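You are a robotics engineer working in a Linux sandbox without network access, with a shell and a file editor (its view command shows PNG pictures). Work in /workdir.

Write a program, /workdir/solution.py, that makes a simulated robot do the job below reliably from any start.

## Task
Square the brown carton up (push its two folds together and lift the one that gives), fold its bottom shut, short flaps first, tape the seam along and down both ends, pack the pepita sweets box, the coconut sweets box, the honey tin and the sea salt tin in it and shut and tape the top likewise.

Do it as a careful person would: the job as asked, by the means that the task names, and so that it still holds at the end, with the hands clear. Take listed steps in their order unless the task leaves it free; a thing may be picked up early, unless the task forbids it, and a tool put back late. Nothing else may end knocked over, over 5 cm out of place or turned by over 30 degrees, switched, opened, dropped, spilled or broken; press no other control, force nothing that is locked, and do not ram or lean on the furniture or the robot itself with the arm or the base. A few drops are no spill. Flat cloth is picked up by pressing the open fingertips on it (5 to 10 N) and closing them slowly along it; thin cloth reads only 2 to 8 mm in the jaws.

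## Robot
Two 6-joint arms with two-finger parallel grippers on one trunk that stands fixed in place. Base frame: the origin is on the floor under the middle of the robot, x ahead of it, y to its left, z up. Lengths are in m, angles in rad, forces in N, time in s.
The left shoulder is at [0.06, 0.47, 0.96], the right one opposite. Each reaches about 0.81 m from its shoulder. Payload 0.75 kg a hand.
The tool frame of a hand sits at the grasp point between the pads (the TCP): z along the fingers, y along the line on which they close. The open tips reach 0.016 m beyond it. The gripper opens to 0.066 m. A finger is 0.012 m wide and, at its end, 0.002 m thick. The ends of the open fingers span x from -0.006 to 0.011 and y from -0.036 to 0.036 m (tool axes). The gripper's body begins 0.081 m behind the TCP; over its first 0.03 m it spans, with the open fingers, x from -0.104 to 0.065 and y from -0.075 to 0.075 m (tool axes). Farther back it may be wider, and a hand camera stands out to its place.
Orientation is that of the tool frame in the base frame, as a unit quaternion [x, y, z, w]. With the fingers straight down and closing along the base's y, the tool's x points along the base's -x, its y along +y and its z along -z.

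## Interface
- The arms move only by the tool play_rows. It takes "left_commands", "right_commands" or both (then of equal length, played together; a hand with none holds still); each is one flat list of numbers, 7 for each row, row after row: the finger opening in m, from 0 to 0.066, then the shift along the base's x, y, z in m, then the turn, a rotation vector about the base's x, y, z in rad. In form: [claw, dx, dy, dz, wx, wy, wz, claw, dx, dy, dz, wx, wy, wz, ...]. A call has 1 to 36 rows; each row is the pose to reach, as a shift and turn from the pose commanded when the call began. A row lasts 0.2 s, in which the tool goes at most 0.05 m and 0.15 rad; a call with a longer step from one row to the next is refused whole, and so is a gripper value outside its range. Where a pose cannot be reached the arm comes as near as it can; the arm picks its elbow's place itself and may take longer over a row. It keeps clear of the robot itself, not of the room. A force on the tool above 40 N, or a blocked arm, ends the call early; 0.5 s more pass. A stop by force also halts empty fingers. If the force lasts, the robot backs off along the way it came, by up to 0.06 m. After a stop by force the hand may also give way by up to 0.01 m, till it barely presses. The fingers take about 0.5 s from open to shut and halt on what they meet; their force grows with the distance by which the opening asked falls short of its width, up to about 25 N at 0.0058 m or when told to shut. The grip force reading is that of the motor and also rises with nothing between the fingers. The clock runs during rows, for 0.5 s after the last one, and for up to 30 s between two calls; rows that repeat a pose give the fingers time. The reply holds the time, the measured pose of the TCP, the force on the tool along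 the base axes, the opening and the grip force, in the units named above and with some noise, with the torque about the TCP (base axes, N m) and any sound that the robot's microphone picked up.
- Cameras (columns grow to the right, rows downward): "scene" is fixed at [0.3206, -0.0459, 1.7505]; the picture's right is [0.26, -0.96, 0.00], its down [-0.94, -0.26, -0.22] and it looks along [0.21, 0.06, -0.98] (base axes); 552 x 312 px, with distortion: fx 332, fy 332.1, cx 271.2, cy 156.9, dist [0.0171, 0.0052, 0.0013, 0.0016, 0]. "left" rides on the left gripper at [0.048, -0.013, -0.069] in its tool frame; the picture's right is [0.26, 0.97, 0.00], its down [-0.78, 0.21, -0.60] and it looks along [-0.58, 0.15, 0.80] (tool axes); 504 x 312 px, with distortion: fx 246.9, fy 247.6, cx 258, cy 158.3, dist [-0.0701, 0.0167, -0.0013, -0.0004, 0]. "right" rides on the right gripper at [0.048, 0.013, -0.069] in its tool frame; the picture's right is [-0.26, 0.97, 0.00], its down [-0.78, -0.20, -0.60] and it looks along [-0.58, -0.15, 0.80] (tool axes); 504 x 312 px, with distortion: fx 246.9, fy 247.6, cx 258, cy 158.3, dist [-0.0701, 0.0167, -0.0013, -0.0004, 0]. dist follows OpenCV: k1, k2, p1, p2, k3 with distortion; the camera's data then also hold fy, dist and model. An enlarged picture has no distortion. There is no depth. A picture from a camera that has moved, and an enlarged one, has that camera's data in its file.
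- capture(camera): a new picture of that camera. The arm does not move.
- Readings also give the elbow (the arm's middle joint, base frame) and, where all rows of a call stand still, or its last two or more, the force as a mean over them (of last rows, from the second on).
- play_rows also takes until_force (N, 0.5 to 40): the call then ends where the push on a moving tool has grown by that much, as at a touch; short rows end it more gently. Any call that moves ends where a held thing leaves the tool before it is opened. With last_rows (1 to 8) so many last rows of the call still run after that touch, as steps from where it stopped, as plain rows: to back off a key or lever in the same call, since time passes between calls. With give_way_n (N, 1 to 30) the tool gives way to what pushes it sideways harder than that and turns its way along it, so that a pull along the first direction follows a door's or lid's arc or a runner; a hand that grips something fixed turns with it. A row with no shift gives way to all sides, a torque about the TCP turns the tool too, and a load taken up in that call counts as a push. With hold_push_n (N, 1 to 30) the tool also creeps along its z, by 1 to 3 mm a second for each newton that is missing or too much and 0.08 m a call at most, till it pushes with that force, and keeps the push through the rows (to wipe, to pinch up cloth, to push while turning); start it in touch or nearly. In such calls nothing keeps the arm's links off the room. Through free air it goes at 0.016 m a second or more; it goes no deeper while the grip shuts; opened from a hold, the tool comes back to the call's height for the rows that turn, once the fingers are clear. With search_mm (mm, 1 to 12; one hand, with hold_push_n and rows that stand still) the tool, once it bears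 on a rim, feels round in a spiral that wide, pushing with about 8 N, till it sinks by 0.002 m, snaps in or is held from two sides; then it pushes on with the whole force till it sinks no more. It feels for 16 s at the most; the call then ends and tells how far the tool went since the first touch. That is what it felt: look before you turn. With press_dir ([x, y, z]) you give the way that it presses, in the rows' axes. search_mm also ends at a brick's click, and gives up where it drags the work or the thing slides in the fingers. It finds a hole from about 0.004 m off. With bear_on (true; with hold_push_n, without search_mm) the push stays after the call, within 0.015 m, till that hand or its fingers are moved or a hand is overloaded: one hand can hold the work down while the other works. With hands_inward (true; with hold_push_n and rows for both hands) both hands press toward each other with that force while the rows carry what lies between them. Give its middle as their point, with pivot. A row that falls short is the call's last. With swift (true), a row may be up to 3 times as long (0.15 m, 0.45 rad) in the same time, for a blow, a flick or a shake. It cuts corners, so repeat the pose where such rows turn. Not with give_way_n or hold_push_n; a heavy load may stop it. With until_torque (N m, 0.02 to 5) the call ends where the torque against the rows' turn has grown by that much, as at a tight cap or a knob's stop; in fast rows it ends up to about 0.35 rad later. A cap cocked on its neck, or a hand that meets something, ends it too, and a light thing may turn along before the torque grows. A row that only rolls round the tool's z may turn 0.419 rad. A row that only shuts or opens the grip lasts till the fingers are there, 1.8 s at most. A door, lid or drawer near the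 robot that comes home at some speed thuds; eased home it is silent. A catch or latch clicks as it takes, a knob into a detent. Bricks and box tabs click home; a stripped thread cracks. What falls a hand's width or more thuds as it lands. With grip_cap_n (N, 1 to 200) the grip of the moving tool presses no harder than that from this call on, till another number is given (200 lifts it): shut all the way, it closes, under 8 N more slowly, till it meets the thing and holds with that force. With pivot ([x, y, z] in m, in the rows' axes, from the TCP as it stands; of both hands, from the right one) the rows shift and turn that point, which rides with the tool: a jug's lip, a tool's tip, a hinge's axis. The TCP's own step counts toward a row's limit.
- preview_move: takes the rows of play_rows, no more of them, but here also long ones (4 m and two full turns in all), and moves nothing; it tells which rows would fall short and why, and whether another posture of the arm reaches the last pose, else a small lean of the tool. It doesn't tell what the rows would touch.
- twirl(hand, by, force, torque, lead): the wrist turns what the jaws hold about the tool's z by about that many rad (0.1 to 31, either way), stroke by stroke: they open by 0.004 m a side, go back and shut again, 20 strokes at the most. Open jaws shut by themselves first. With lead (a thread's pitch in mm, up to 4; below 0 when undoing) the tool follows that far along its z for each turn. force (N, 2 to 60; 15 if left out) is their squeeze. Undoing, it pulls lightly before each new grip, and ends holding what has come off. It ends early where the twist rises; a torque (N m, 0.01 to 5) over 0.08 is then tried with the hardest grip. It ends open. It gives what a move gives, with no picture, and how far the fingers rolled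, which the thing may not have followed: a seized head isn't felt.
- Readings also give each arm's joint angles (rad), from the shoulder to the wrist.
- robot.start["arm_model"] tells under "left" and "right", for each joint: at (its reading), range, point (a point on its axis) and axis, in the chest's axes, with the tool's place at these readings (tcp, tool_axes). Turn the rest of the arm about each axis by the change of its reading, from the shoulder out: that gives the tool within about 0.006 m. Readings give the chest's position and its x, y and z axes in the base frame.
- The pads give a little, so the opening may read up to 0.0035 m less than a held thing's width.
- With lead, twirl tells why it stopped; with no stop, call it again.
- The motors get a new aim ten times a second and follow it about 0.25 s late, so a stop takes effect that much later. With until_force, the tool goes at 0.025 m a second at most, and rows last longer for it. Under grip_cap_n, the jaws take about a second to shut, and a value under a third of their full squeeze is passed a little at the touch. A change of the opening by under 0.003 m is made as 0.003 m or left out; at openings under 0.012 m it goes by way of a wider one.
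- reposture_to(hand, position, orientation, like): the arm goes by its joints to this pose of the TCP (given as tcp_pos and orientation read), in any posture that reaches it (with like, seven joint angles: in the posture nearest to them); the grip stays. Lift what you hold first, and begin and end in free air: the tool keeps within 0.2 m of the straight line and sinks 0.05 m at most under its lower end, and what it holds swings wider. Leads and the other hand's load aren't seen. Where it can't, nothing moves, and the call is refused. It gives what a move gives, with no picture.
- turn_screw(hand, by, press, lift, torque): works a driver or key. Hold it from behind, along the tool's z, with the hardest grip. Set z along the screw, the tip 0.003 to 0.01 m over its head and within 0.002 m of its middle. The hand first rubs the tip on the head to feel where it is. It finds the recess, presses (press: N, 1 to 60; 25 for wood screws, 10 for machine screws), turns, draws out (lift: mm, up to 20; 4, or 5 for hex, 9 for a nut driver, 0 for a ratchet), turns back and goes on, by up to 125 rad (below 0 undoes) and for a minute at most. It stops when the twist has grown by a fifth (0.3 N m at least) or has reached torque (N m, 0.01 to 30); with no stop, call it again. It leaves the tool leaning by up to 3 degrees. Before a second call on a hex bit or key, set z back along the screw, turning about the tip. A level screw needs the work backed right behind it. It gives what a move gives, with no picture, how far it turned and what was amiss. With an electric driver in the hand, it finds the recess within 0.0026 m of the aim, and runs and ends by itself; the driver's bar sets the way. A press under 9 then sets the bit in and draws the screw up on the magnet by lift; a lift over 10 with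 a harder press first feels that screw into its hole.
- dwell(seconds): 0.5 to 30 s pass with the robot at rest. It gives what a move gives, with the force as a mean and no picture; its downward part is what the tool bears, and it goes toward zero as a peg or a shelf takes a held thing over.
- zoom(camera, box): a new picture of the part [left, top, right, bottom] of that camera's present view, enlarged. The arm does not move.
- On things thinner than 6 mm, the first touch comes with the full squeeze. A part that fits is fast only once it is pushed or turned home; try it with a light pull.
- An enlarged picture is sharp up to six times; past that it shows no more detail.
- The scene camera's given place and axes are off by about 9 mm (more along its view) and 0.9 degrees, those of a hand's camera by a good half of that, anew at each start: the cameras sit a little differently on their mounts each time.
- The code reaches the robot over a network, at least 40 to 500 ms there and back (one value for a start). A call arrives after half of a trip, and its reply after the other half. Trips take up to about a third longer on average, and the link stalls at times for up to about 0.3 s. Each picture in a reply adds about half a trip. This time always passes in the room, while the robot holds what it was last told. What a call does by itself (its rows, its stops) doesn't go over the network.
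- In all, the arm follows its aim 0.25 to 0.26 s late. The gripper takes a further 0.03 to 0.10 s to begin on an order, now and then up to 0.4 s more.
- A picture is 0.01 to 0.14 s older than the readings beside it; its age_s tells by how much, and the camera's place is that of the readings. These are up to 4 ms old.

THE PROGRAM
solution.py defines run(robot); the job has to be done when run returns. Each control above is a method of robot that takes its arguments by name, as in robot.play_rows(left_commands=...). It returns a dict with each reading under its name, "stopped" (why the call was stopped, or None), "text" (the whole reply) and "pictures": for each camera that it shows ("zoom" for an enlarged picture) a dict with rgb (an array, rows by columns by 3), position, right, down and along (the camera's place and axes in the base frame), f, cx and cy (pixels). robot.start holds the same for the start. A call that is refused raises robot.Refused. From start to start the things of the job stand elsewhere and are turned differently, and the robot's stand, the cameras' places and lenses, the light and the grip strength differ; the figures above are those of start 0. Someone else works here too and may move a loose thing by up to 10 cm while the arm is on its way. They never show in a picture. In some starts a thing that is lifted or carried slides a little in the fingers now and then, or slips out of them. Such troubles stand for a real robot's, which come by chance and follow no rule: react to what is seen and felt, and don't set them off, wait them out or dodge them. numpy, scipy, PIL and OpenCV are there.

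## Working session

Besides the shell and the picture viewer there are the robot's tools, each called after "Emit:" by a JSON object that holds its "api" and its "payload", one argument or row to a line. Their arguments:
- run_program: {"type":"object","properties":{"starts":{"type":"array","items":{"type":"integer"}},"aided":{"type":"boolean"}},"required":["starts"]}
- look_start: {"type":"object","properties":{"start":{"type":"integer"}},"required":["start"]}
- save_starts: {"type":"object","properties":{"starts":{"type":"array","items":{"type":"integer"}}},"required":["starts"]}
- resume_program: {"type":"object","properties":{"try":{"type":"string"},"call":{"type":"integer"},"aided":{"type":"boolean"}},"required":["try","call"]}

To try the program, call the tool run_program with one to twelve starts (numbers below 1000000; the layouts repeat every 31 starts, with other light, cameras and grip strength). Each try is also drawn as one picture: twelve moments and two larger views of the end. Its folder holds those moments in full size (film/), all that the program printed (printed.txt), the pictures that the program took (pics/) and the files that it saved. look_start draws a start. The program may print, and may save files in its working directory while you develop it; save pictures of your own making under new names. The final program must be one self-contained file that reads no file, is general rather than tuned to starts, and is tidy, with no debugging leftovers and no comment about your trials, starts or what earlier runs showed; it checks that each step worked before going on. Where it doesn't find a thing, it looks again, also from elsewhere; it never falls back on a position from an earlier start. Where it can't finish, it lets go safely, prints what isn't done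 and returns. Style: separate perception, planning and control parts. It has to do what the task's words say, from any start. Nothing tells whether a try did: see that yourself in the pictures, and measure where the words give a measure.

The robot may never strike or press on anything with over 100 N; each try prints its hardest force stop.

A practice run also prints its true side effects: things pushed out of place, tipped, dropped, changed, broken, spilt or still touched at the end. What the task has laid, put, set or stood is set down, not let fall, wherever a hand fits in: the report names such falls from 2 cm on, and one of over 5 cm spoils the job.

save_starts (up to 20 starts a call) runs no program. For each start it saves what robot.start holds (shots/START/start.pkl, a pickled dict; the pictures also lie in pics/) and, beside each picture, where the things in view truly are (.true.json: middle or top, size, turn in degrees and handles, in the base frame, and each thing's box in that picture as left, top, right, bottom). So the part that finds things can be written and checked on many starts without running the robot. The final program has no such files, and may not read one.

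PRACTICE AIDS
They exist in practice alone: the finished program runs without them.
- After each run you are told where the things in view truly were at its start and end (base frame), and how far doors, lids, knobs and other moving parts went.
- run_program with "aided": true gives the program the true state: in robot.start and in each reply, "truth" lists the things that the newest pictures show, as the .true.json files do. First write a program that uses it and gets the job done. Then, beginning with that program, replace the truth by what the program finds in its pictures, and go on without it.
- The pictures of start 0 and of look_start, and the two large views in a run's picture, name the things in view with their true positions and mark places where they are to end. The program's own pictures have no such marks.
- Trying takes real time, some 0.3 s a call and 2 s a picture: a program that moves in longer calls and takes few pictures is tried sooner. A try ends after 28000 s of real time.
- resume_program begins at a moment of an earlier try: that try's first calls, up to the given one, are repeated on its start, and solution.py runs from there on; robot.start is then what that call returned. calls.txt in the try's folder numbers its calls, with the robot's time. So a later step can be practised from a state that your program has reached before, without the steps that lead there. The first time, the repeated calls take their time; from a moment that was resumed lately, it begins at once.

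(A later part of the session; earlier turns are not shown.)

```bash
cd /workdir && ls && wc -l part/*.py tools/*.py
```

```text
__pycache__
exp
part
pics
runs
shots
solution.py
src
start0
tools
   191 part/0_geometry.py
   222 part/1_perception.py
   269 part/2_shapes.py
   162 part/3_planning.py
   229 part/4_strokes.py
   143 part/4z_plans.py
   177 part/5_control.py
   119 part/6_lookout.py
    37 part/7_job.py
   111 tools/ba.py
    97 tools/dev.py
    24 tools/fine.py
    28 tools/fit.py
    30 tools/lib.py
    27 tools/mock.py
    15 tools/mont.py
    41 tools/util.py
    35 tools/world.py
  1957 total
```

```bash
cd /workdir && cat part/0_geometry.py part/4_strokes.py
```

```text
"""Square up a flat carton, tape its bottom shut, pack four things in it and tape its top shut.

The file has five parts: geometry and the robot's model, perception, planning, control and the job.
Lengths are in m, forces in N, joint angles in rad and all other angles in degrees. A pose is a
4 x 4 matrix in the base frame, a path is an array of poses, and a hand's pose is that of the point
between its fingertips.
"""
import itertools
import math
from typing import NamedTuple

import cv2
import numpy as np
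from scipy import sparse
from scipy.sparse.csgraph import dijkstra
from scipy.spatial.transform import Rotation

# ======================================================================================================
# Geometry and the robot's model
# ======================================================================================================

X, Y, Z = np.eye(3)


def vec(*values):
    return np.array(values, float)


def length(v):
    return np.linalg.norm(v, axis=-1)


def unit(v):
    return v / (length(v)[..., None] + 1e-12)


def wrapped(angle, period=360):
    return (angle + period / 2) % period - period / 2


def shift(x=0.0, y=0.0, z=0.0):
    pose = np.zeros(np.broadcast(x, y, z).shape + (4, 4)) + np.eye(4)
    pose[..., 0, 3], pose[..., 1, 3], pose[..., 2, 3] = x, y, z
    return pose


def at(point):
    return shift(*np.moveaxis(np.asarray(point, float), -1, 0))


def _about(i, j, angle):
    pose = np.zeros(np.shape(angle) + (4, 4)) + np.eye(4)
    cos, sin = np.cos(np.radians(angle)), np.sin(np.radians(angle))
    pose[..., i, i], pose[..., j, j], pose[..., j, i], pose[..., i, j] = cos, cos, sin, -sin
    return pose


def about_x(angle):
    return _about(1, 2, angle)


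def about_y(angle):
    return _about(2, 0, angle)


def about_z(angle):
    return _about(0, 1, angle)


def turned(rotation_vector):
    pose = np.zeros(np.shape(rotation_vector)[:-1] + (4, 4)) + np.eye(4)
    pose[..., :3, :3] = Rotation.from_rotvec(rotation_vector).as_matrix()
    return pose


def place_of(pose):
    return pose[..., :3, 3]


def turn_of(pose):
    return Rotation.from_matrix(pose[..., :3, :3]).as_rotvec()


def yaw_of(pose):
    return math.degrees(math.atan2(pose[1, 0], pose[0, 0]))


def inverse(pose):
    return np.linalg.inv(pose)


def moved(pose, points):
    """The points (n x 3) as each of the poses places them."""
    return np.asarray(points) @ np.swapaxes(pose[..., :3, :3], -1, -2) + pose[..., None, :3, 3]


def aimed(azimuth, pitch, roll=0.0):
    """A hand that points to the azimuth and down by the pitch; unrolled, its camera is underneath."""
    return about_z(azimuth) @ about_y(90 + np.asarray(pitch)) @ about_z(roll)


def filled_in(paths, step, turn):
    """Paths of equal length with poses put in, so that no step is over `step` m or `turn` degrees."""
    paths = [np.asarray(path) for path in paths]
    shifts = [np.diff(place_of(path), axis=0) for path in paths]
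    turns = [turn_of(path[1:] @ inverse(path[:-1])) for path in paths]
    counts = np.maximum(length(np.array(shifts)) / step, np.degrees(length(np.array(turns))) / turn)
    counts = np.maximum(np.ceil(counts.max(axis=0) - 1e-6), 1).astype(int)
    leg = np.repeat(np.arange(len(counts)), counts)
    part = np.concatenate([np.arange(1, n + 1) / n for n in counts])[:, None]
    result = []
    for path, along, around in zip(paths, shifts, turns):
        poses = turned(around[leg] * part) @ path[leg]
        poses[:, :3, 3] = place_of(path[leg]) + along[leg] * part
        result.append(np.concatenate([path[:1], poses]))
    return result


OPEN = 0.066
FINGERTIPS = shift(0.002, 0, 0.016)
JOINT_LOW = vec(-3.054, -1.815, 0.35, -3.054, -1.833, -3.054)
JOINT_HIGH = vec(3.054, 1.222, 2.9, 3.054, 2.199, 3.054)
JOINT_GIVE = vec(14, 2.6, 2.85, 12.4, 7.3, 10) * 1e-3      # rad per N m
JOINT_DRAG = vec(5, 10.3, 7, 3.2, 2.5, 5) * 1e-3           # rad by which friction holds a joint back
LINK_MASSES = ((1, 0.8, (0.042, 0, 0.21)), (2, 0.75, (0, 0, 0.18)), (6, 0.8, (-0.02, 0, -0.121)))


class Kinematics:
    """One arm's geometry, with the errors of its mount and of its joints' zeros."""

    UPPER_ARM = shift(0.0595, 0, 0.3)
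    FOREARM = shift(0, 0, 0.3)
    HAND = shift(0, 0, 0.1998) @ FINGERTIPS

    def __init__(self, side, errors=np.zeros(12)):
        self.mirror = -1.0 if side == 'left' else 1.0
        self.signs = vec(self.mirror, 1, 1, self.mirror, 1, self.mirror)
        self.zeros = errors[:6]
        self.mount = at(vec(0.06, -0.47 * self.mirror, 0.96) + errors[6:9]) @ turned(errors[9:12])

    def links(self, q):
        """The poses of the six joints and of the hand."""
        a = np.moveaxis(np.degrees((q + self.zeros) * self.signs), -1, 0)
        steps = (self.mount @ about_z(a[0]), about_y(a[1]), self.UPPER_ARM @ about_y(a[2]),
                 self.FOREARM @ about_z(a[3]), about_y(a[4]), about_z(a[5]), self.HAND)
        return list(itertools.accumulate(steps, np.matmul))

    def hand(self, q):
        return self.links(q)[6]

    def postures(self, hand):
        """The two sets of joint angles that reach each pose; not numbers where it is out of reach."""
        wrist = inverse(self.mount) @ hand @ inverse(self.HAND)
        x, y, z = np.moveaxis(place_of(wrist), -1, 0)
        upper, fore, kink = math.hypot(0.0595, 0.3), 0.3, math.atan2(0.0595, 0.3)
        cos = (x * x + y * y + z * z - upper ** 2 - fore ** 2) / (2 * upper * fore)
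        bend = np.arccos(np.where(np.abs(cos) <= 1, cos, np.nan))
        waist = np.arctan2(y, x)
        lean = np.arctan2(np.hypot(x, y), z) - np.arctan2(fore * np.sin(bend), upper + fore * cos)
        rest = about_y(-np.degrees(lean + bend)) @ about_z(-np.degrees(waist)) @ wrist
        both = [np.stack([waist, lean - kink, bend + kink,
                          np.arctan2(k * rest[..., 1, 2], k * rest[..., 0, 2]),
                          k * np.arccos(np.clip(rest[..., 2, 2], -1, 1)),
                          np.arctan2(k * rest[..., 2, 1], -k * rest[..., 2, 0])], -1) for k in (1, -1)]
        return np.array(both) * self.signs - self.zeros

    def torques(self, links, link, point, force):
        """What a force at a point of one link does to the joints."""
        joints = np.stack(links[:6], -3)
        axes = np.stack([joints[..., i, :3, k] for i, k in enumerate((2, 1, 1, 2, 1, 2))], -2)
        levers = moved(links[link], [point]) - place_of(joints)
        moments = np.cross(levers, np.asarray(force)[..., None, :])
        return (moments * axes).sum(-1) * self.signs * (np.arange(6) <= link)

    def balls(self, q, opening, carried=()):
        """Centres and radii of balls that cover the arm, and what it carries, at each posture."""
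        fingers = [(x, side * (opening / 2 + y), z, r) for side in (-1, 1) for x, y, z, r in (
            (0, 0.002, -0.006, 0.006), (-0.001, 0.005, -0.021, 0.010),
            (-0.002, 0.009, -0.043, 0.017), (-0.002, 0.01, -0.071, 0.025))]
        rail = [(-0.017, y, -0.101, 0.027) for y in (-0.055, -0.02, 0.02, 0.055)]
        body = [(-0.057, 0, -0.136, 0.03), (-0.092, 0, -0.131, 0.032), (0.046, 0.013 * self.mirror, -0.086, 0.02),
                (0, 0, -0.14, 0.04), (0, 0, -0.18, 0.04), (0, 0, -0.216, 0.042)]
        upper_arm = [(0, 0, z, 0.055) for z in (0.05, 0.13, 0.21, 0.29)]
        forearm = [(0, 0, 0, 0.06)] + [(0, 0, z, 0.042) for z in (0.07, 0.13, 0.19, 0.25)]
        links = self.links(q)
        groups = [(links[1], np.array(upper_arm)), (links[2], np.array(forearm)),
                  (links[6], np.array(fingers + rail + body + list(carried)))]
        return (np.concatenate([moved(pose, group[:, :3]) for pose, group in groups], -2),
                np.concatenate([group[:, 3] for _, group in groups]))


# ======================================================================================================
# Planning: the hands' paths for each piece of work
# ======================================================================================================

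def raised(pose, height):
    return shift(z=height) @ pose


def backed(pose, distance):
    return pose @ shift(z=-distance)


def joined(*paths):
    return np.concatenate([np.reshape(path, (-1, 4, 4)) for path in paths])


def hovering(path, height=0.05):
    return joined(raised(path[0], height), path)


def slid(start, end, count=13):
    """Poses from one to another that is shifted and turned about the upright."""
    part = np.linspace(0, 1, count)
    return at(part[:, None] * place_of(end - start)) @ spun(start, 0, 0, part * yaw_of(end @ inverse(start)))


def in_fold(side, hold, wall=0.0, tilt=0.0, gap=0.0):
    """A hand's closed tips in its fold, with the right wall lifted by `wall` and the lowest one by `tilt`."""
    (pitch, lean, along), (wall, tilt, gap) = hold, np.broadcast_arrays(np.radians(wall), np.radians(tilt), gap)
    if side == 'left':
        return shift(along, gap, CARD + 0.205 * np.sin(tilt)) @ aimed(-90, pitch, -90) @ about_y(-lean)
    tips = shift(along, -0.2 * np.cos(tilt) - 0.14 * np.cos(wall) - gap, CARD + 0.005 * np.sin(tilt) + 0.14 * np.sin(wall))
    return tips @ aimed(90, pitch, 90) @ about_y(-lean)


# Steeper or more leaning hands would meet the fold's upper lip before their tips are in its groove.
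FOLD_HOLDS = [(pitch, lean, along) for pitch, lean in ((50, 0), (48, 12), (48, -12), (54, 0), (47, 24), (52, 12))
              for along in (-0.02, -0.038)]
LIFTED = 78                # so far the right wall is lifted, which leaves room for the left hand
OVERBENT = 137             # so far the creases are bent for them to spring back to square


def opening_up(side, hold, flat):
    return hovering(flat @ in_fold(side, hold, (2, 2, 45, LIFTED), gap=(0.014, 0, 0, 0)), 0.03)


def overbending(side, holds, flat, bed):
    """A hand's path as the opened carton is brought to the bed, bent past square there and let go."""
    return joined(flat @ in_fold(side, holds[0], LIFTED, 25),
                  bed @ in_fold(side, holds[1], (LIFTED, LIFTED, LIFTED, 82, 87, 87),
                                (35, OVERBENT - LIFTED, 35, 18, 6, 6), (0, 0, 0, 0, 0, 0.012)))


def squaring(side, holds, flat, bed):
    return joined(opening_up(side, holds[0], flat), overbending(side, holds, flat, bed))


def pressing_flat(lean):
    return shift(-0.02, -0.15, 2.8 * CARD) @ aimed(0, 90 - lean)


# From the flat carton's frame to that of the squared one, which lies with its bottom toward the robot.
LYING = shift(0, -0.1, HALF_WIDE + CARD / 2) @ about_y(-90) @ about_z(90)
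ON_FLAPS, ON_BOTTOM = HALF_HIGH + FLAP, HALF_HIGH + CARD


def pinch(carton, flap, along, depth, lean, roll):
    """A hand that has a flap between its fingers, in the carton's frame."""
    hinge = at(moved(carton.shear, [place_of(HINGES[flap])])[0]) @ about_z(90 * flap - carton.skew * (1 - flap % 2))
    return hinge @ about_y(-carton.upper[flap]) @ shift(0, along, FLAP - depth) @ aimed(90, 90 - lean, roll)


def standing_up(lying, standing):
    """The carton's poses as it is tipped up over its far edge while it is brought round to where it is to stand."""
    part = np.linspace(0, 1, 19)
    tip = 90 * np.minimum(part * 1.3, 1)
    yaw = wrapped(yaw_of(standing) - yaw_of(lying))
    middle = place_of(lying) + part[:, None] * place_of(standing - lying)
    middle[:, 2] = (standing[2, 3] + ON_FLAPS * (np.sin(np.radians(tip)) - 1)
                    + (HALF_WIDE + CARD / 2) * np.cos(np.radians(tip)))
    return at(middle) @ about_z(yaw * part ** 2) @ at(-place_of(lying)) @ lying @ about_x(tip)


def on_flap(flap, angle, radius, along=0.0):
    """The point on a flap's outer face, as a pose with the carton's axes."""
    return at(place_of(HINGES[flap] @ about_y(-np.asarray(angle)) @ shift(0.003, along, radius)))


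def against_flap(pose, flap, angle):
    return -(pose @ HINGES[flap] @ about_y(-angle))[:3, 0]


FOLDING = vec(-20, 0, 20, 40, 58, 75, 90)


def folding_near_short(yaw, roll, along):
    """The left hand's closed tips, which come in between the long flaps."""
    radius, aside = np.interp(FOLDING, (20, 90), (0.052, 0.038)), np.interp(FOLDING, (30, 75), (0, along))
    return hovering(on_flap(NEAR, 1.06 * FOLDING, radius, aside) @ aimed(yaw, 43, roll))


def hooking_far_short(lean):
    """The right hand's outer fingertip pulls the flap down; then its open tips span the gap to the other one."""
    hand, aside = aimed(90, 83, 180), -0.013
    tip = (on_flap(FAR, np.clip(FOLDING, -14, 88), 0.055, np.interp(FOLDING, (20, 75), (0, aside)))
           @ about_y(-np.interp(FOLDING, (0, 75), (lean, 0))))
    return joined(hovering(tip @ hand @ shift(y=-OPEN / 2), 0.04), shift(0, aside, HALF_HIGH + vec(0.001, -0.011)) @ hand)


def folding_left_long(yaw):
    radius, pitch = np.interp(FOLDING, (55, 90), (0.058, 0.045)), np.interp(FOLDING, (20, 90), (30, 48))
    return hovering(on_flap(LEFT, FOLDING, radius, 0.02) @ aimed(yaw, pitch))


def folding_right_long(pitch):
    return hovering(on_flap(RIGHT, FOLDING, np.interp(FOLDING, (55, 90), (0.058, 0.048)), 0.035) @ aimed(90, pitch, 180))


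def holding_both_longs(yaw):
    """The left hand's open tips, one of which brings the left flap down while the other lands across the seam."""
    aside, ahead = OPEN / 2 * math.cos(math.radians(yaw)), -OPEN / 2 * math.sin(math.radians(yaw))
    tip = on_flap(LEFT, FOLDING[2:], HALF_WIDE - aside, 0.057 - ahead)
    return hovering(tip @ aimed(yaw, 43) @ shift(y=-OPEN / 2))


def beside_seam(yaw):
    return hovering([shift(0, 0.05, HALF_HIGH + 0.003) @ aimed(yaw, 32)], 0.025)


# The hand on the tape gun's handle, in the gun's frame.
ON_HANDLE = shift(-0.045, -0.018, -0.018) @ aimed(0, 90)

CARRIED_GUN = tuple((*moved(inverse(ON_HANDLE), [(x, y, 0)])[0], radius) for x, y, radius in (
    (0.038, 0.0095, 0.054), (0.135, -0.04, 0.024), (0.1, -0.03, 0.03), (-0.1, -0.018, 0.017), (-0.14, -0.018, 0.017)))


def hoisting(gun):
    """The lying tape gun's poses as it is rolled upright on its roller's end, so that it cannot droop."""
    roll = np.linspace(0, 90, 16)
    turns = about_x(roll) @ about_z(-np.interp(roll, (0, 40, 90), (0, 45, 70)))
    foot = ROLLER @ shift(z=-GUN_HALF_THICK)
    lift = ROLLER_RADIUS * length(turns[:, :2, 2]) + np.interp(roll, (60, 90), (0, 0.04))
    return gun @ foot @ shift(z=lift) @ turns @ inverse(foot)


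def roller_at(x, z, pitch):
    """The tape gun's pose in the carton's frame, its roller at x along the seam and z over the shut face."""
    return shift(x, 0, z + HALF_HIGH + 0.003) @ about_y(pitch) @ about_x(90) @ inverse(ROLLER)


# The legs of the tape gun's stroke: the roller's places as for roller_at, and its push along x and z.
TAPE_STROKE = {'before': ([(0.138, -0.06, 80)], (0, 0)),
               'onto': ([(0.112, -0.06, 80)], (-4, 0)),
               'up': ([(0.112, 0.004, 80)], (-4, 2)),
               'round': ([(0.108, 0.014, 78), (0.09, 0.016, 72)], (-2, 0)),
               'bear': ([(0.08, 0.01, 68)], (-2, -6)),
               'over': ([(0.03, 0.008, 60)], (-2, -7)),
               'along': ([(-0.04, 0.008, 48), (-0.1, 0.008, 36)], (-2, -6)),
               'beyond': ([(-0.115, 0.005, 36), (-0.118, -0.01, 36)], (0, -2)),
               'against': ([(-0.112, -0.015, 36)], (4, -2)),
               'down': ([(-0.112, -0.06, 36)], (4, -2)),
               'cut': ([(-0.115, -0.062, 66)], (4, -2)),
               'off': ([(-0.14, -0.06, 60), (-0.14, 0.05, 55)], (0, 0))}


def taping(*legs):
    return roller_at(*np.transpose([place for leg in legs for place in TAPE_STROKE[leg][0]])) @ ON_HANDLE


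def carrying_gun(spot, carton_pose):
    """The hand's way from over the spot where the tape gun is hoisted to the stroke's start, and back from its end."""
    over = raised(hoisting(spot)[-1], 0.02)
    beside = carton_pose @ shift(y=-0.15)
    return (joined(over, beside @ roller_at(0.135, -0.05, 75)) @ ON_HANDLE,
            joined(beside @ roller_at(-0.04, 0.05, 62), over) @ ON_HANDLE)


BALANCE = -0.011           # the height of the half shut carton's centre of mass


def pivoting(yaw, pitch):
    """The left hand's closed tips, which come to the left wall for the carton to turn on."""
    return hovering(shift(0, HALF_WIDE + vec(0.025, 0.002), BALANCE) @ aimed(yaw, pitch))


def driving(pitch):
    """The right hand's open tips, which come to the right wall to turn the carton."""
    return hovering(shift(0, -HALF_WIDE - vec(0.025, 0.002), BALANCE) @ aimed(90, pitch, 180))


def turning_over(side, path, start, end, sense):
    """A hand's way on from the end of its path at the wall: up, half a turn, down and off again."""
    hand = shift(z=-BALANCE) @ path[-1]
    first, last = start @ shift(z=BALANCE), end @ shift(z=-BALANCE - 0.002)
    frames = joined([raised(first, 0.06)] * 7, raised(last, 0.035), last, last, raised(last, 0.05))
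    hands = np.array([hand] * len(frames))
    if side == 'right':
        hands[:7] = at(place_of(hand)) @ aimed(90, 0, 180 + sense * np.linspace(0, 180, 7))
        hands[7:] = hand @ about_z(180)
    hands[-2:, 1, 3] = path[0][1, 3]
    return frames @ hands


class Stroke(NamedTuple):
    """A piece of work for one hand, with the paths in the carton's frame that would do it, the best first."""

    side: str
    opening: float
    paths: list
    carried: tuple = ()


SEALING = {
    'tape the seam': Stroke('right', 0.023, [taping(*TAPE_STROKE)], CARRIED_GUN),
    'fold the near flap': Stroke('left', 0, [folding_near_short(-18, -90, 0), folding_near_short(-26, -90, 0),
                                             folding_near_short(-35, 45, 0.014)]),
    'fold the far flap': Stroke('right', OPEN, [hooking_far_short(lean) for lean in (10, 20, 30)]),
    'fold the left flap': Stroke('left', 0, [folding_left_long(yaw) for yaw in (-90, -75, -60)]),
    'fold the right flap': Stroke('right', 0.03, [folding_right_long(pitch) for pitch in (52, 62)]),
    'hold the flaps': Stroke('left', OPEN, [holding_both_longs(yaw) for yaw in (-20, -32, -45)]),
    'hold the carton': Stroke('left', 0, [beside_seam(yaw) for yaw in (-85, -70, -55)]),
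}
STROKES = {
    **SEALING,
    'bear the carton': Stroke('left', 0, [pivoting(yaw, pitch) for pitch in (14, 22, 30) for yaw in (-90, -75, -60)]),
    'turn the carton': Stroke('right', OPEN, [driving(pitch) for pitch in (12, 20, 28)]),
}
```

```bash
cd /workdir && cat part/3_planning.py part/4z_plans.py
```

```text
# ======================================================================================================
# Planning: reach, clearance and ways through free air
# ======================================================================================================

class Setback(Exception):
    """Something did not go as planned."""


SIDES = ('left', 'right')
STRAIGHT_WRIST = 0.22      # nearer than this to straight, the wrist cannot follow rows
EASY = 0.8
RESTING = vec(0.1, -0.5, 1.9, 0, 1.4, 0)
ROBOT_STAND = {'platform': ((-0.4, -0.72, 0.79), (0.18, 0.72, 0.833)), 'mast': ((-0.4, -0.2, 0.8), (0.0, 0.2, 2.0))}


class Planner:
    """Knows what stands in the room, as boxes, and finds what the arms can do among it."""

    def __init__(self, arms):
        self.arms = arms
        self.boxes = {}
        self.random = np.random.default_rng(0)
        for name, corners in ROBOT_STAND.items():
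            self.put(name, corners)

    def put(self, name, corners, pose=np.eye(4)):
        low, high = np.min(corners, 0), np.max(corners, 0)
        self.boxes[name] = [(inverse(pose @ at((low + high) / 2)), (high - low) / 2)]

    def put_shape(self, name, shape):
        self.boxes[name] = [(inverse(pose @ at(solid.corners.mean(0))), np.ptp(solid.corners, axis=0) / 2)
                            for solid, pose in shape]

    def forget(self, name):
        self.boxes.pop(name, None)

    def distances(self, points, ignored=()):
        """How far each point is from the nearest thing."""
        nearest = np.full(points.shape[:-1], np.inf)
        for name in self.boxes.keys() - set(ignored):
            for into, half in self.boxes[name]:
                beyond = np.abs(points @ into[:3, :3].T + into[:3, 3]) - half
                nearest = np.minimum(nearest, length(np.maximum(beyond, 0)) + np.minimum(beyond.max(-1), 0))
        return nearest

    def clearance(self, side, q, opening, touching=(), other_arm=False, carried=()):
        """For each posture, the arm's least distance from the room, from itself and from the other arm."""
        arm = self.arms[side]
        centres, radii = arm.kinematics.balls(q, opening, carried or arm.carried)
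        gaps = self.distances(centres, touching) - radii
        gaps[..., radii <= 0.01] += 0.02 * bool(touching)
        foot = place_of(arm.kinematics.mount) - 0.1 * Z
        own = length(centres[..., 9:, None, :] - centres[..., None, :4, :]) - radii[9:, None] - radii[:4]
        least = [gaps.min(-1), own.min((-1, -2)), (length(centres[..., 9:, :] - foot) - radii[9:]).min(-1) - 0.1]
        if other_arm:
            others, other_radii = self.arms[SIDES[side == 'left']].balls()
            least.append((length(centres[..., None, :] - others) - radii[:, None] - other_radii).min((-1, -2)) - 0.01)
        return np.min(least, 0)

    def rated(self, side, path, opening, touching=(), carried=()):
        """The ease of a hand's path, up to 1 and below 0 if it cannot be done, and the posture to begin in."""
        path = np.reshape(path, (-1, 4, 4))
        arm, options = self.arms[side], [(-9.0, -9.0, None)]
        for q in arm.kinematics.postures(filled_in([np.concatenate([path[:1], path])], 0.02, 6)[0]):
            if np.isfinite(q).all():
                slack = min((q - JOINT_LOW).min() - 0.03, (JOINT_HIGH - q).min() - 0.03,
                            2 * (np.abs(q[:, 4]).min() - STRAIGHT_WRIST), 1 - np.abs(np.diff(q, axis=0)).max())
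                ease = min(slack / 0.25, 1)
                if ease > -1:
                    ease = min(ease, self.clearance(side, q, opening, touching, carried=carried).min() / 0.02)
                options.append((ease - 0.02 * np.abs(q[0] - arm.q).max(), ease, q[0]))
        return max(options, key=lambda option: option[0])[1:]

    def route(self, side, goal):
        """Postures that lead through free air from the arm's present one to the goal."""
        arm = self.arms[side]
        ends = np.array([arm.goal_q, goal])
        end_gaps = self.clearance(side, ends, arm.opening, other_arm=True)

        def free(q, margin):
            near_ends = (end_gaps - 0.002 + 0.03 * length(q[:, None] - ends)).min(1)
            return self.clearance(side, q, arm.opening, other_arm=True) > np.minimum(margin, near_ends)

        for count, margin in ((0, 0.025), (150, 0.025), (400, 0.02), (700, 0.01)):
            nodes = ends[0] + self.random.uniform(-0.2, 1.2, (count, 1)).clip(0, 1) * (ends[1] - ends[0])
            nodes += self.random.normal(size=(count, 6)) * self.random.uniform(0.05, 0.7, (count, 1))
            usable = ((nodes > JOINT_LOW + 0.1) & (nodes < JOINT_HIGH - 0.1)).all(1) & (np.abs(nodes[:, 4]) > 0.35)
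            nodes = np.vstack([ends, nodes[usable & free(nodes, margin + 0.01)]])
            costs = length((nodes[:, None] - nodes) * [1, 1, 1, 0.5, 0.5, 0.3]) + 0.05
            checked = set()
            for _ in range(600):
                after = dijkstra(costs, indices=1, return_predecessors=True)[1]
                if after[0] < 0:
                    break
                way = [0]
                while way[-1] != 1:
                    way.append(after[way[-1]])
                for i, j in set(zip(way, way[1:])) - checked:
                    checked.add((i, j))
                    if not free(np.linspace(nodes[i], nodes[j], 2 + int(costs[i, j] / 0.03)), margin).all():
                        costs[i, j] = costs[j, i] = 0
                if costs[way[:-1], way[1:]].all():
                    return nodes[way]
        raise Setback(f'no free way for the {side} arm')

    def viewpoints(self, side, target, near, far, count=20000):
        """Free postures in which the hand's camera has the target in sight, and the camera's places."""
        low, high = vec(-0.6, -0.9, 0.7, -2.2, 0.45, -2.6), vec(1.3, 0.8, 2.5, 2.2, 1.9, 2.6)
        q = self.random.uniform(low, high, (count, 6))
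        hands = self.arms[side].kinematics.hand(q)
        eyes = moved(hands, [(0.046, 0, -0.085)])[:, 0]
        gaze = hands[:, :3, :3] @ unit(vec(-0.36, -0.08 * self.arms[side].kinematics.mirror, 0.93))
        distance = length(target - eyes)
        good = ((unit(target - eyes) * gaze).sum(1) > 0.96) & (distance > near) & (distance < far)
        good[good] = self.clearance(side, q[good], OPEN, other_arm=True) > 0.04
        return q[good], eyes[good]

    def tour(self, side, targets, stops):
        """So many viewpoints for each target, as different as can be in every joint, in a short order."""
        chosen = [self.arms[side].q]
        for q in [self.viewpoints(side, target, 0.3, 0.62, 60000)[0] for target in targets] * stops:
            chosen.append(q[length((q[:, None] - chosen) / q.std(0)).min(1).argmax()])
        ordered = [chosen.pop(0)]
        while chosen:
            ordered.append(chosen.pop(length(np.array(chosen) - ordered[-1]).argmin()))
        return ordered[1:]


def least(eases):
    """The least of the eases, which are not worked out further than to the first that cannot be done."""
    lowest = 1.0
    for ease in eases:
        lowest = min(lowest, ease)
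        if lowest <= 0:
            break
    return lowest


def most(eases):
    """The greatest of the eases, which are not worked out further than to the first easy one."""
    greatest = -9.0
    for ease in eases:
        greatest = max(greatest, ease)
        if greatest > EASY:
            break
    return greatest


def easiest(options, ease, what):
    """The first of the options that is easy, or else the easiest that can be done."""
    best, best_ease = None, 0.0
    for option in options:
        own = ease(option)
        if own > EASY:
            return option
        if own > best_ease * 1.1:
            best, best_ease = option, own
    if not best_ease:
        raise Setback(f'no room or reach to {what}')
    return best


HULL = np.array(list(itertools.product(np.linspace(-0.105, 0.105, 7), np.linspace(-0.075, 0.075, 5),
                                       (-ON_FLAPS, -ON_BOTTOM, 0.03, ON_FLAPS))))


def by_nearness(poses, start):
    """Upright poses, ordered by how little they are shifted and turned from the start."""
    return sorted(poses, key=lambda pose: length(place_of(pose - start)[:2])
                  + 0.002 * abs(wrapped(yaw_of(pose) - yaw_of(start))))


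def grid(xs, ys, z, yaws):
    return [upright(x, y, z, yaw) for x, y, yaw in itertools.product(xs, ys, yaws)]


class Plans:
    """Chooses, among the ways to do a piece of work, one that suits this room."""

    def __init__(self, planner, table_z, table_front):
        self.planner, self.table_z, self.table_front = planner, table_z, table_front

    def ease(self, side, path, opening=0.0, touching=('carton',), carried=()):
        return self.planner.rated(side, path, opening, touching, carried)[0]

    def room(self, poses, overhang=0.0):
        """The ease with which the carton fits on the table in these poses."""
        points = moved(poses, HULL)
        low = points[..., 2] < self.table_z + 0.02
        return min(self.planner.distances(points, ('table', 'carton')).min() / 0.025,
                   (points[low][:, 0].min(initial=9) - self.table_front + overhang + 0.015) / 0.02)

    def stroke_ease(self, stroke, path):
        return self.ease(stroke.side, path, stroke.opening, ('carton', 'tape gun')[:1 + bool(stroke.carried)],
                         stroke.carried)

    def stroke(self, name, pose):
        return easiest(STROKES[name].paths, lambda path: self.stroke_ease(STROKES[name], pose @ path), name)

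    def work_ease(self, pose):
        """The ease of shutting and taping the carton in this pose, and of turning it over if it stands on its flaps."""
        on_flaps = pose[2, 3] - self.table_z > 0.1
        strokes = (STROKES if on_flaps else SEALING).values()
        return least(itertools.chain([self.room(pose, 0 if on_flaps else 0.02)], (
            most(self.stroke_ease(stroke, pose @ path) for path in stroke.paths) for stroke in strokes)))

    def work_pose(self, height):
        poses = grid(np.arange(0.38, 0.58, 0.015), np.arange(-0.22, -0.03, 0.02), self.table_z + height,
                     range(-24, 13, 6))
        return easiest(by_nearness(poses, upright(0.44, -0.1, 0, -4)), self.work_ease, 'work on the carton')

    def stand_up_paths(self, lying, standing):
        return [standing_up(lying.pose, standing) @ pinch(lying, NEAR, along, 0.022, lean, 0)
                for lean, along in ((-20, 0.005), (-30, 0), (-40, -0.005), (-48, -0.015))]

    def stand_up(self, lying, standing):
        return easiest(self.stand_up_paths(lying, standing), self.pinch_ease, 'stand the carton up')

    def pinch_ease(self, path):
        return self.ease('right', joined(backed(path[0], 0.045), path), 0.04)

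    def fold_ease(self, side, path):
        return min(self.ease(side, path) / 0.45, 1)

    def dragging_flat(self, flat):
        """The right hand's path to bring the flat carton where both hands get at its folds, or None if they do."""
        def ease(pose):
            corners = moved(pose @ FLAT_CARTON[0][1], FLAT_CARTON[0][0].edges[:, 0])
            return least(itertools.chain(
                [(moved(pose, [(0, -0.17, 0)])[0, 0] - self.table_front - 0.07) / 0.01,
                 1 if pose is flat else self.planner.distances(corners, ('table', 'carton')).min() / 0.02],
                (most(self.fold_ease(side, opening_up(side, hold, pose)) for hold in FOLD_HOLDS) for side in SIDES)))

        steps = np.arange(-0.12, 0.121, 0.02)
        pose = easiest([flat] + by_nearness(np.array(grid(steps, steps, 0, [0])) @ flat, flat), ease, 'open the carton')
        if pose is not flat:
            return easiest([slid(flat, pose) @ pressing_flat(lean) for lean in (0, 10, 20)],
                           lambda path: self.ease('right', hovering(path), OPEN), 'move the flat carton')
        return None

    def squaring(self, flat, standing):
        """Where to slide the opened carton so that it can be stood up, and each hand's hold in its fold."""
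        holds = {side: [(hold, later) for hold in FOLD_HOLDS if self.fold_ease(side, opening_up(side, hold, flat)) > 0.2
                        for later in (hold, (52, 18, hold[2]), (54, 30, hold[2]))] for side in SIDES}

        def eases(bed):
            yield self.room(standing_up(bed @ LYING, standing), 0.04)
            yield 2 * most(map(self.pinch_ease, self.stand_up_paths(Carton(bed @ LYING), standing)))
            for side in SIDES:
                yield most(self.fold_ease(side, squaring(side, hold, flat, bed)) for hold in holds[side])

        beds = grid(np.arange(0.4, 0.57, 0.02), np.arange(-0.24, -0.05, 0.03), self.table_z, (-24, -12, 0, 12))
        bed = easiest([flat] + by_nearness(np.array(beds) @ shift(y=0.1), flat), lambda bed: least(eases(bed)),
                      'square the carton up')
        return bed, {side: easiest(holds[side], lambda hold: self.fold_ease(side, squaring(side, hold, flat, bed)),
                                   'hold the folds') for side in SIDES}

    def shifting(self, carton, end):
        """The right hand's path as it slides the standing carton by one of its flaps."""
        return easiest([slid(carton.pose, end) @ pinch(carton, flap, 0, 0.04 - 0.0006 * abs(lean), lean, roll)
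                        for lean in (0, 18, -18, 30, -30) for flap in (RIGHT, NEAR) for roll in (0, 180)],
                       self.pinch_ease, 'shift the carton')

    def gun_room(self, poses):
        points = moved(poses, np.vstack([moved(pose, solid.corners) for solid, pose in TAPE_GUN]))
        return min(self.planner.distances(points, ('table', 'tape gun')).min() / 0.03,
                   (poses[..., 0, 3].min() - self.table_front - 0.03) / 0.02)

    def gun_aside(self, gun):
        """A place for the tape gun that leaves more room for the work."""
        return easiest([spun(gun, dx, dy, 0) for dy in (-0.11, -0.08, -0.05) for dx in (0, -0.04, 0.04)], lambda spot: min(
            self.gun_room(spot), self.ease('right', slid(gun, spot) @ ON_HANDLE, 0.05, ['tape gun'])), 'move the tape gun')

    def hoisting_spot(self, gun, carton_pose):
        """Where to slide the tape gun so that it can be hoisted and carried through the whole stroke."""
        def eases(spot):
            there, back = carrying_gun(spot, carton_pose)
            yield self.gun_room(slid(gun, spot, 4)[1:])
            yield self.ease('right', joined(slid(gun, spot), hoisting(spot)) @ ON_HANDLE, 0.03, ['tape gun'])
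            yield 2 * self.ease('right', there, 0.03, ['tape gun'], CARRIED_GUN)
            yield 2 * self.ease('right', back, 0.03, ['tape gun'], CARRIED_GUN)
            yield 4 * self.ease('right', joined(hoisting(spot) @ ON_HANDLE, there, carton_pose @ taping(*TAPE_STROKE), back),
                                0.03, ['tape gun', 'carton'])

        spots = grid(np.arange(0.34, 0.59, 0.04), np.arange(-0.68, -0.35, 0.04), gun[2, 3], (-30, -15, 0, 15))
        return easiest([gun] + by_nearness(spots, gun), lambda spot: least(eases(spot)), 'take up the tape gun')

    def turning(self, start):
        """Where the carton is set down once it is turned over, and each hand's path in two parts."""
        def paths(name, end):
            side = STROKES[name].side
            return [(start @ path, turning_over(side, path, start, end, sense))
                    for path in STROKES[name].paths for sense in (1, -1)[:1 + (side == 'right')]]

        def ease(name, parts):
            return self.stroke_ease(STROKES[name], joined(*parts))

        names, steps = ('bear the carton', 'turn the carton'), np.arange(-0.06, 0.061, 0.02)
        below = raised(start, ON_BOTTOM - ON_FLAPS)
        end = easiest(by_nearness(np.array(grid(steps, steps, 0, [0])) @ below, below), lambda end: least(itertools.chain(
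            [self.room(end, 0.01)], (1.5 * most(ease(name, parts) for parts in paths(name, end)) for name in names))),
            'turn the carton over')
        return end, {STROKES[name].side: easiest(paths(name, end), lambda parts: ease(name, parts), name) for name in names}
```

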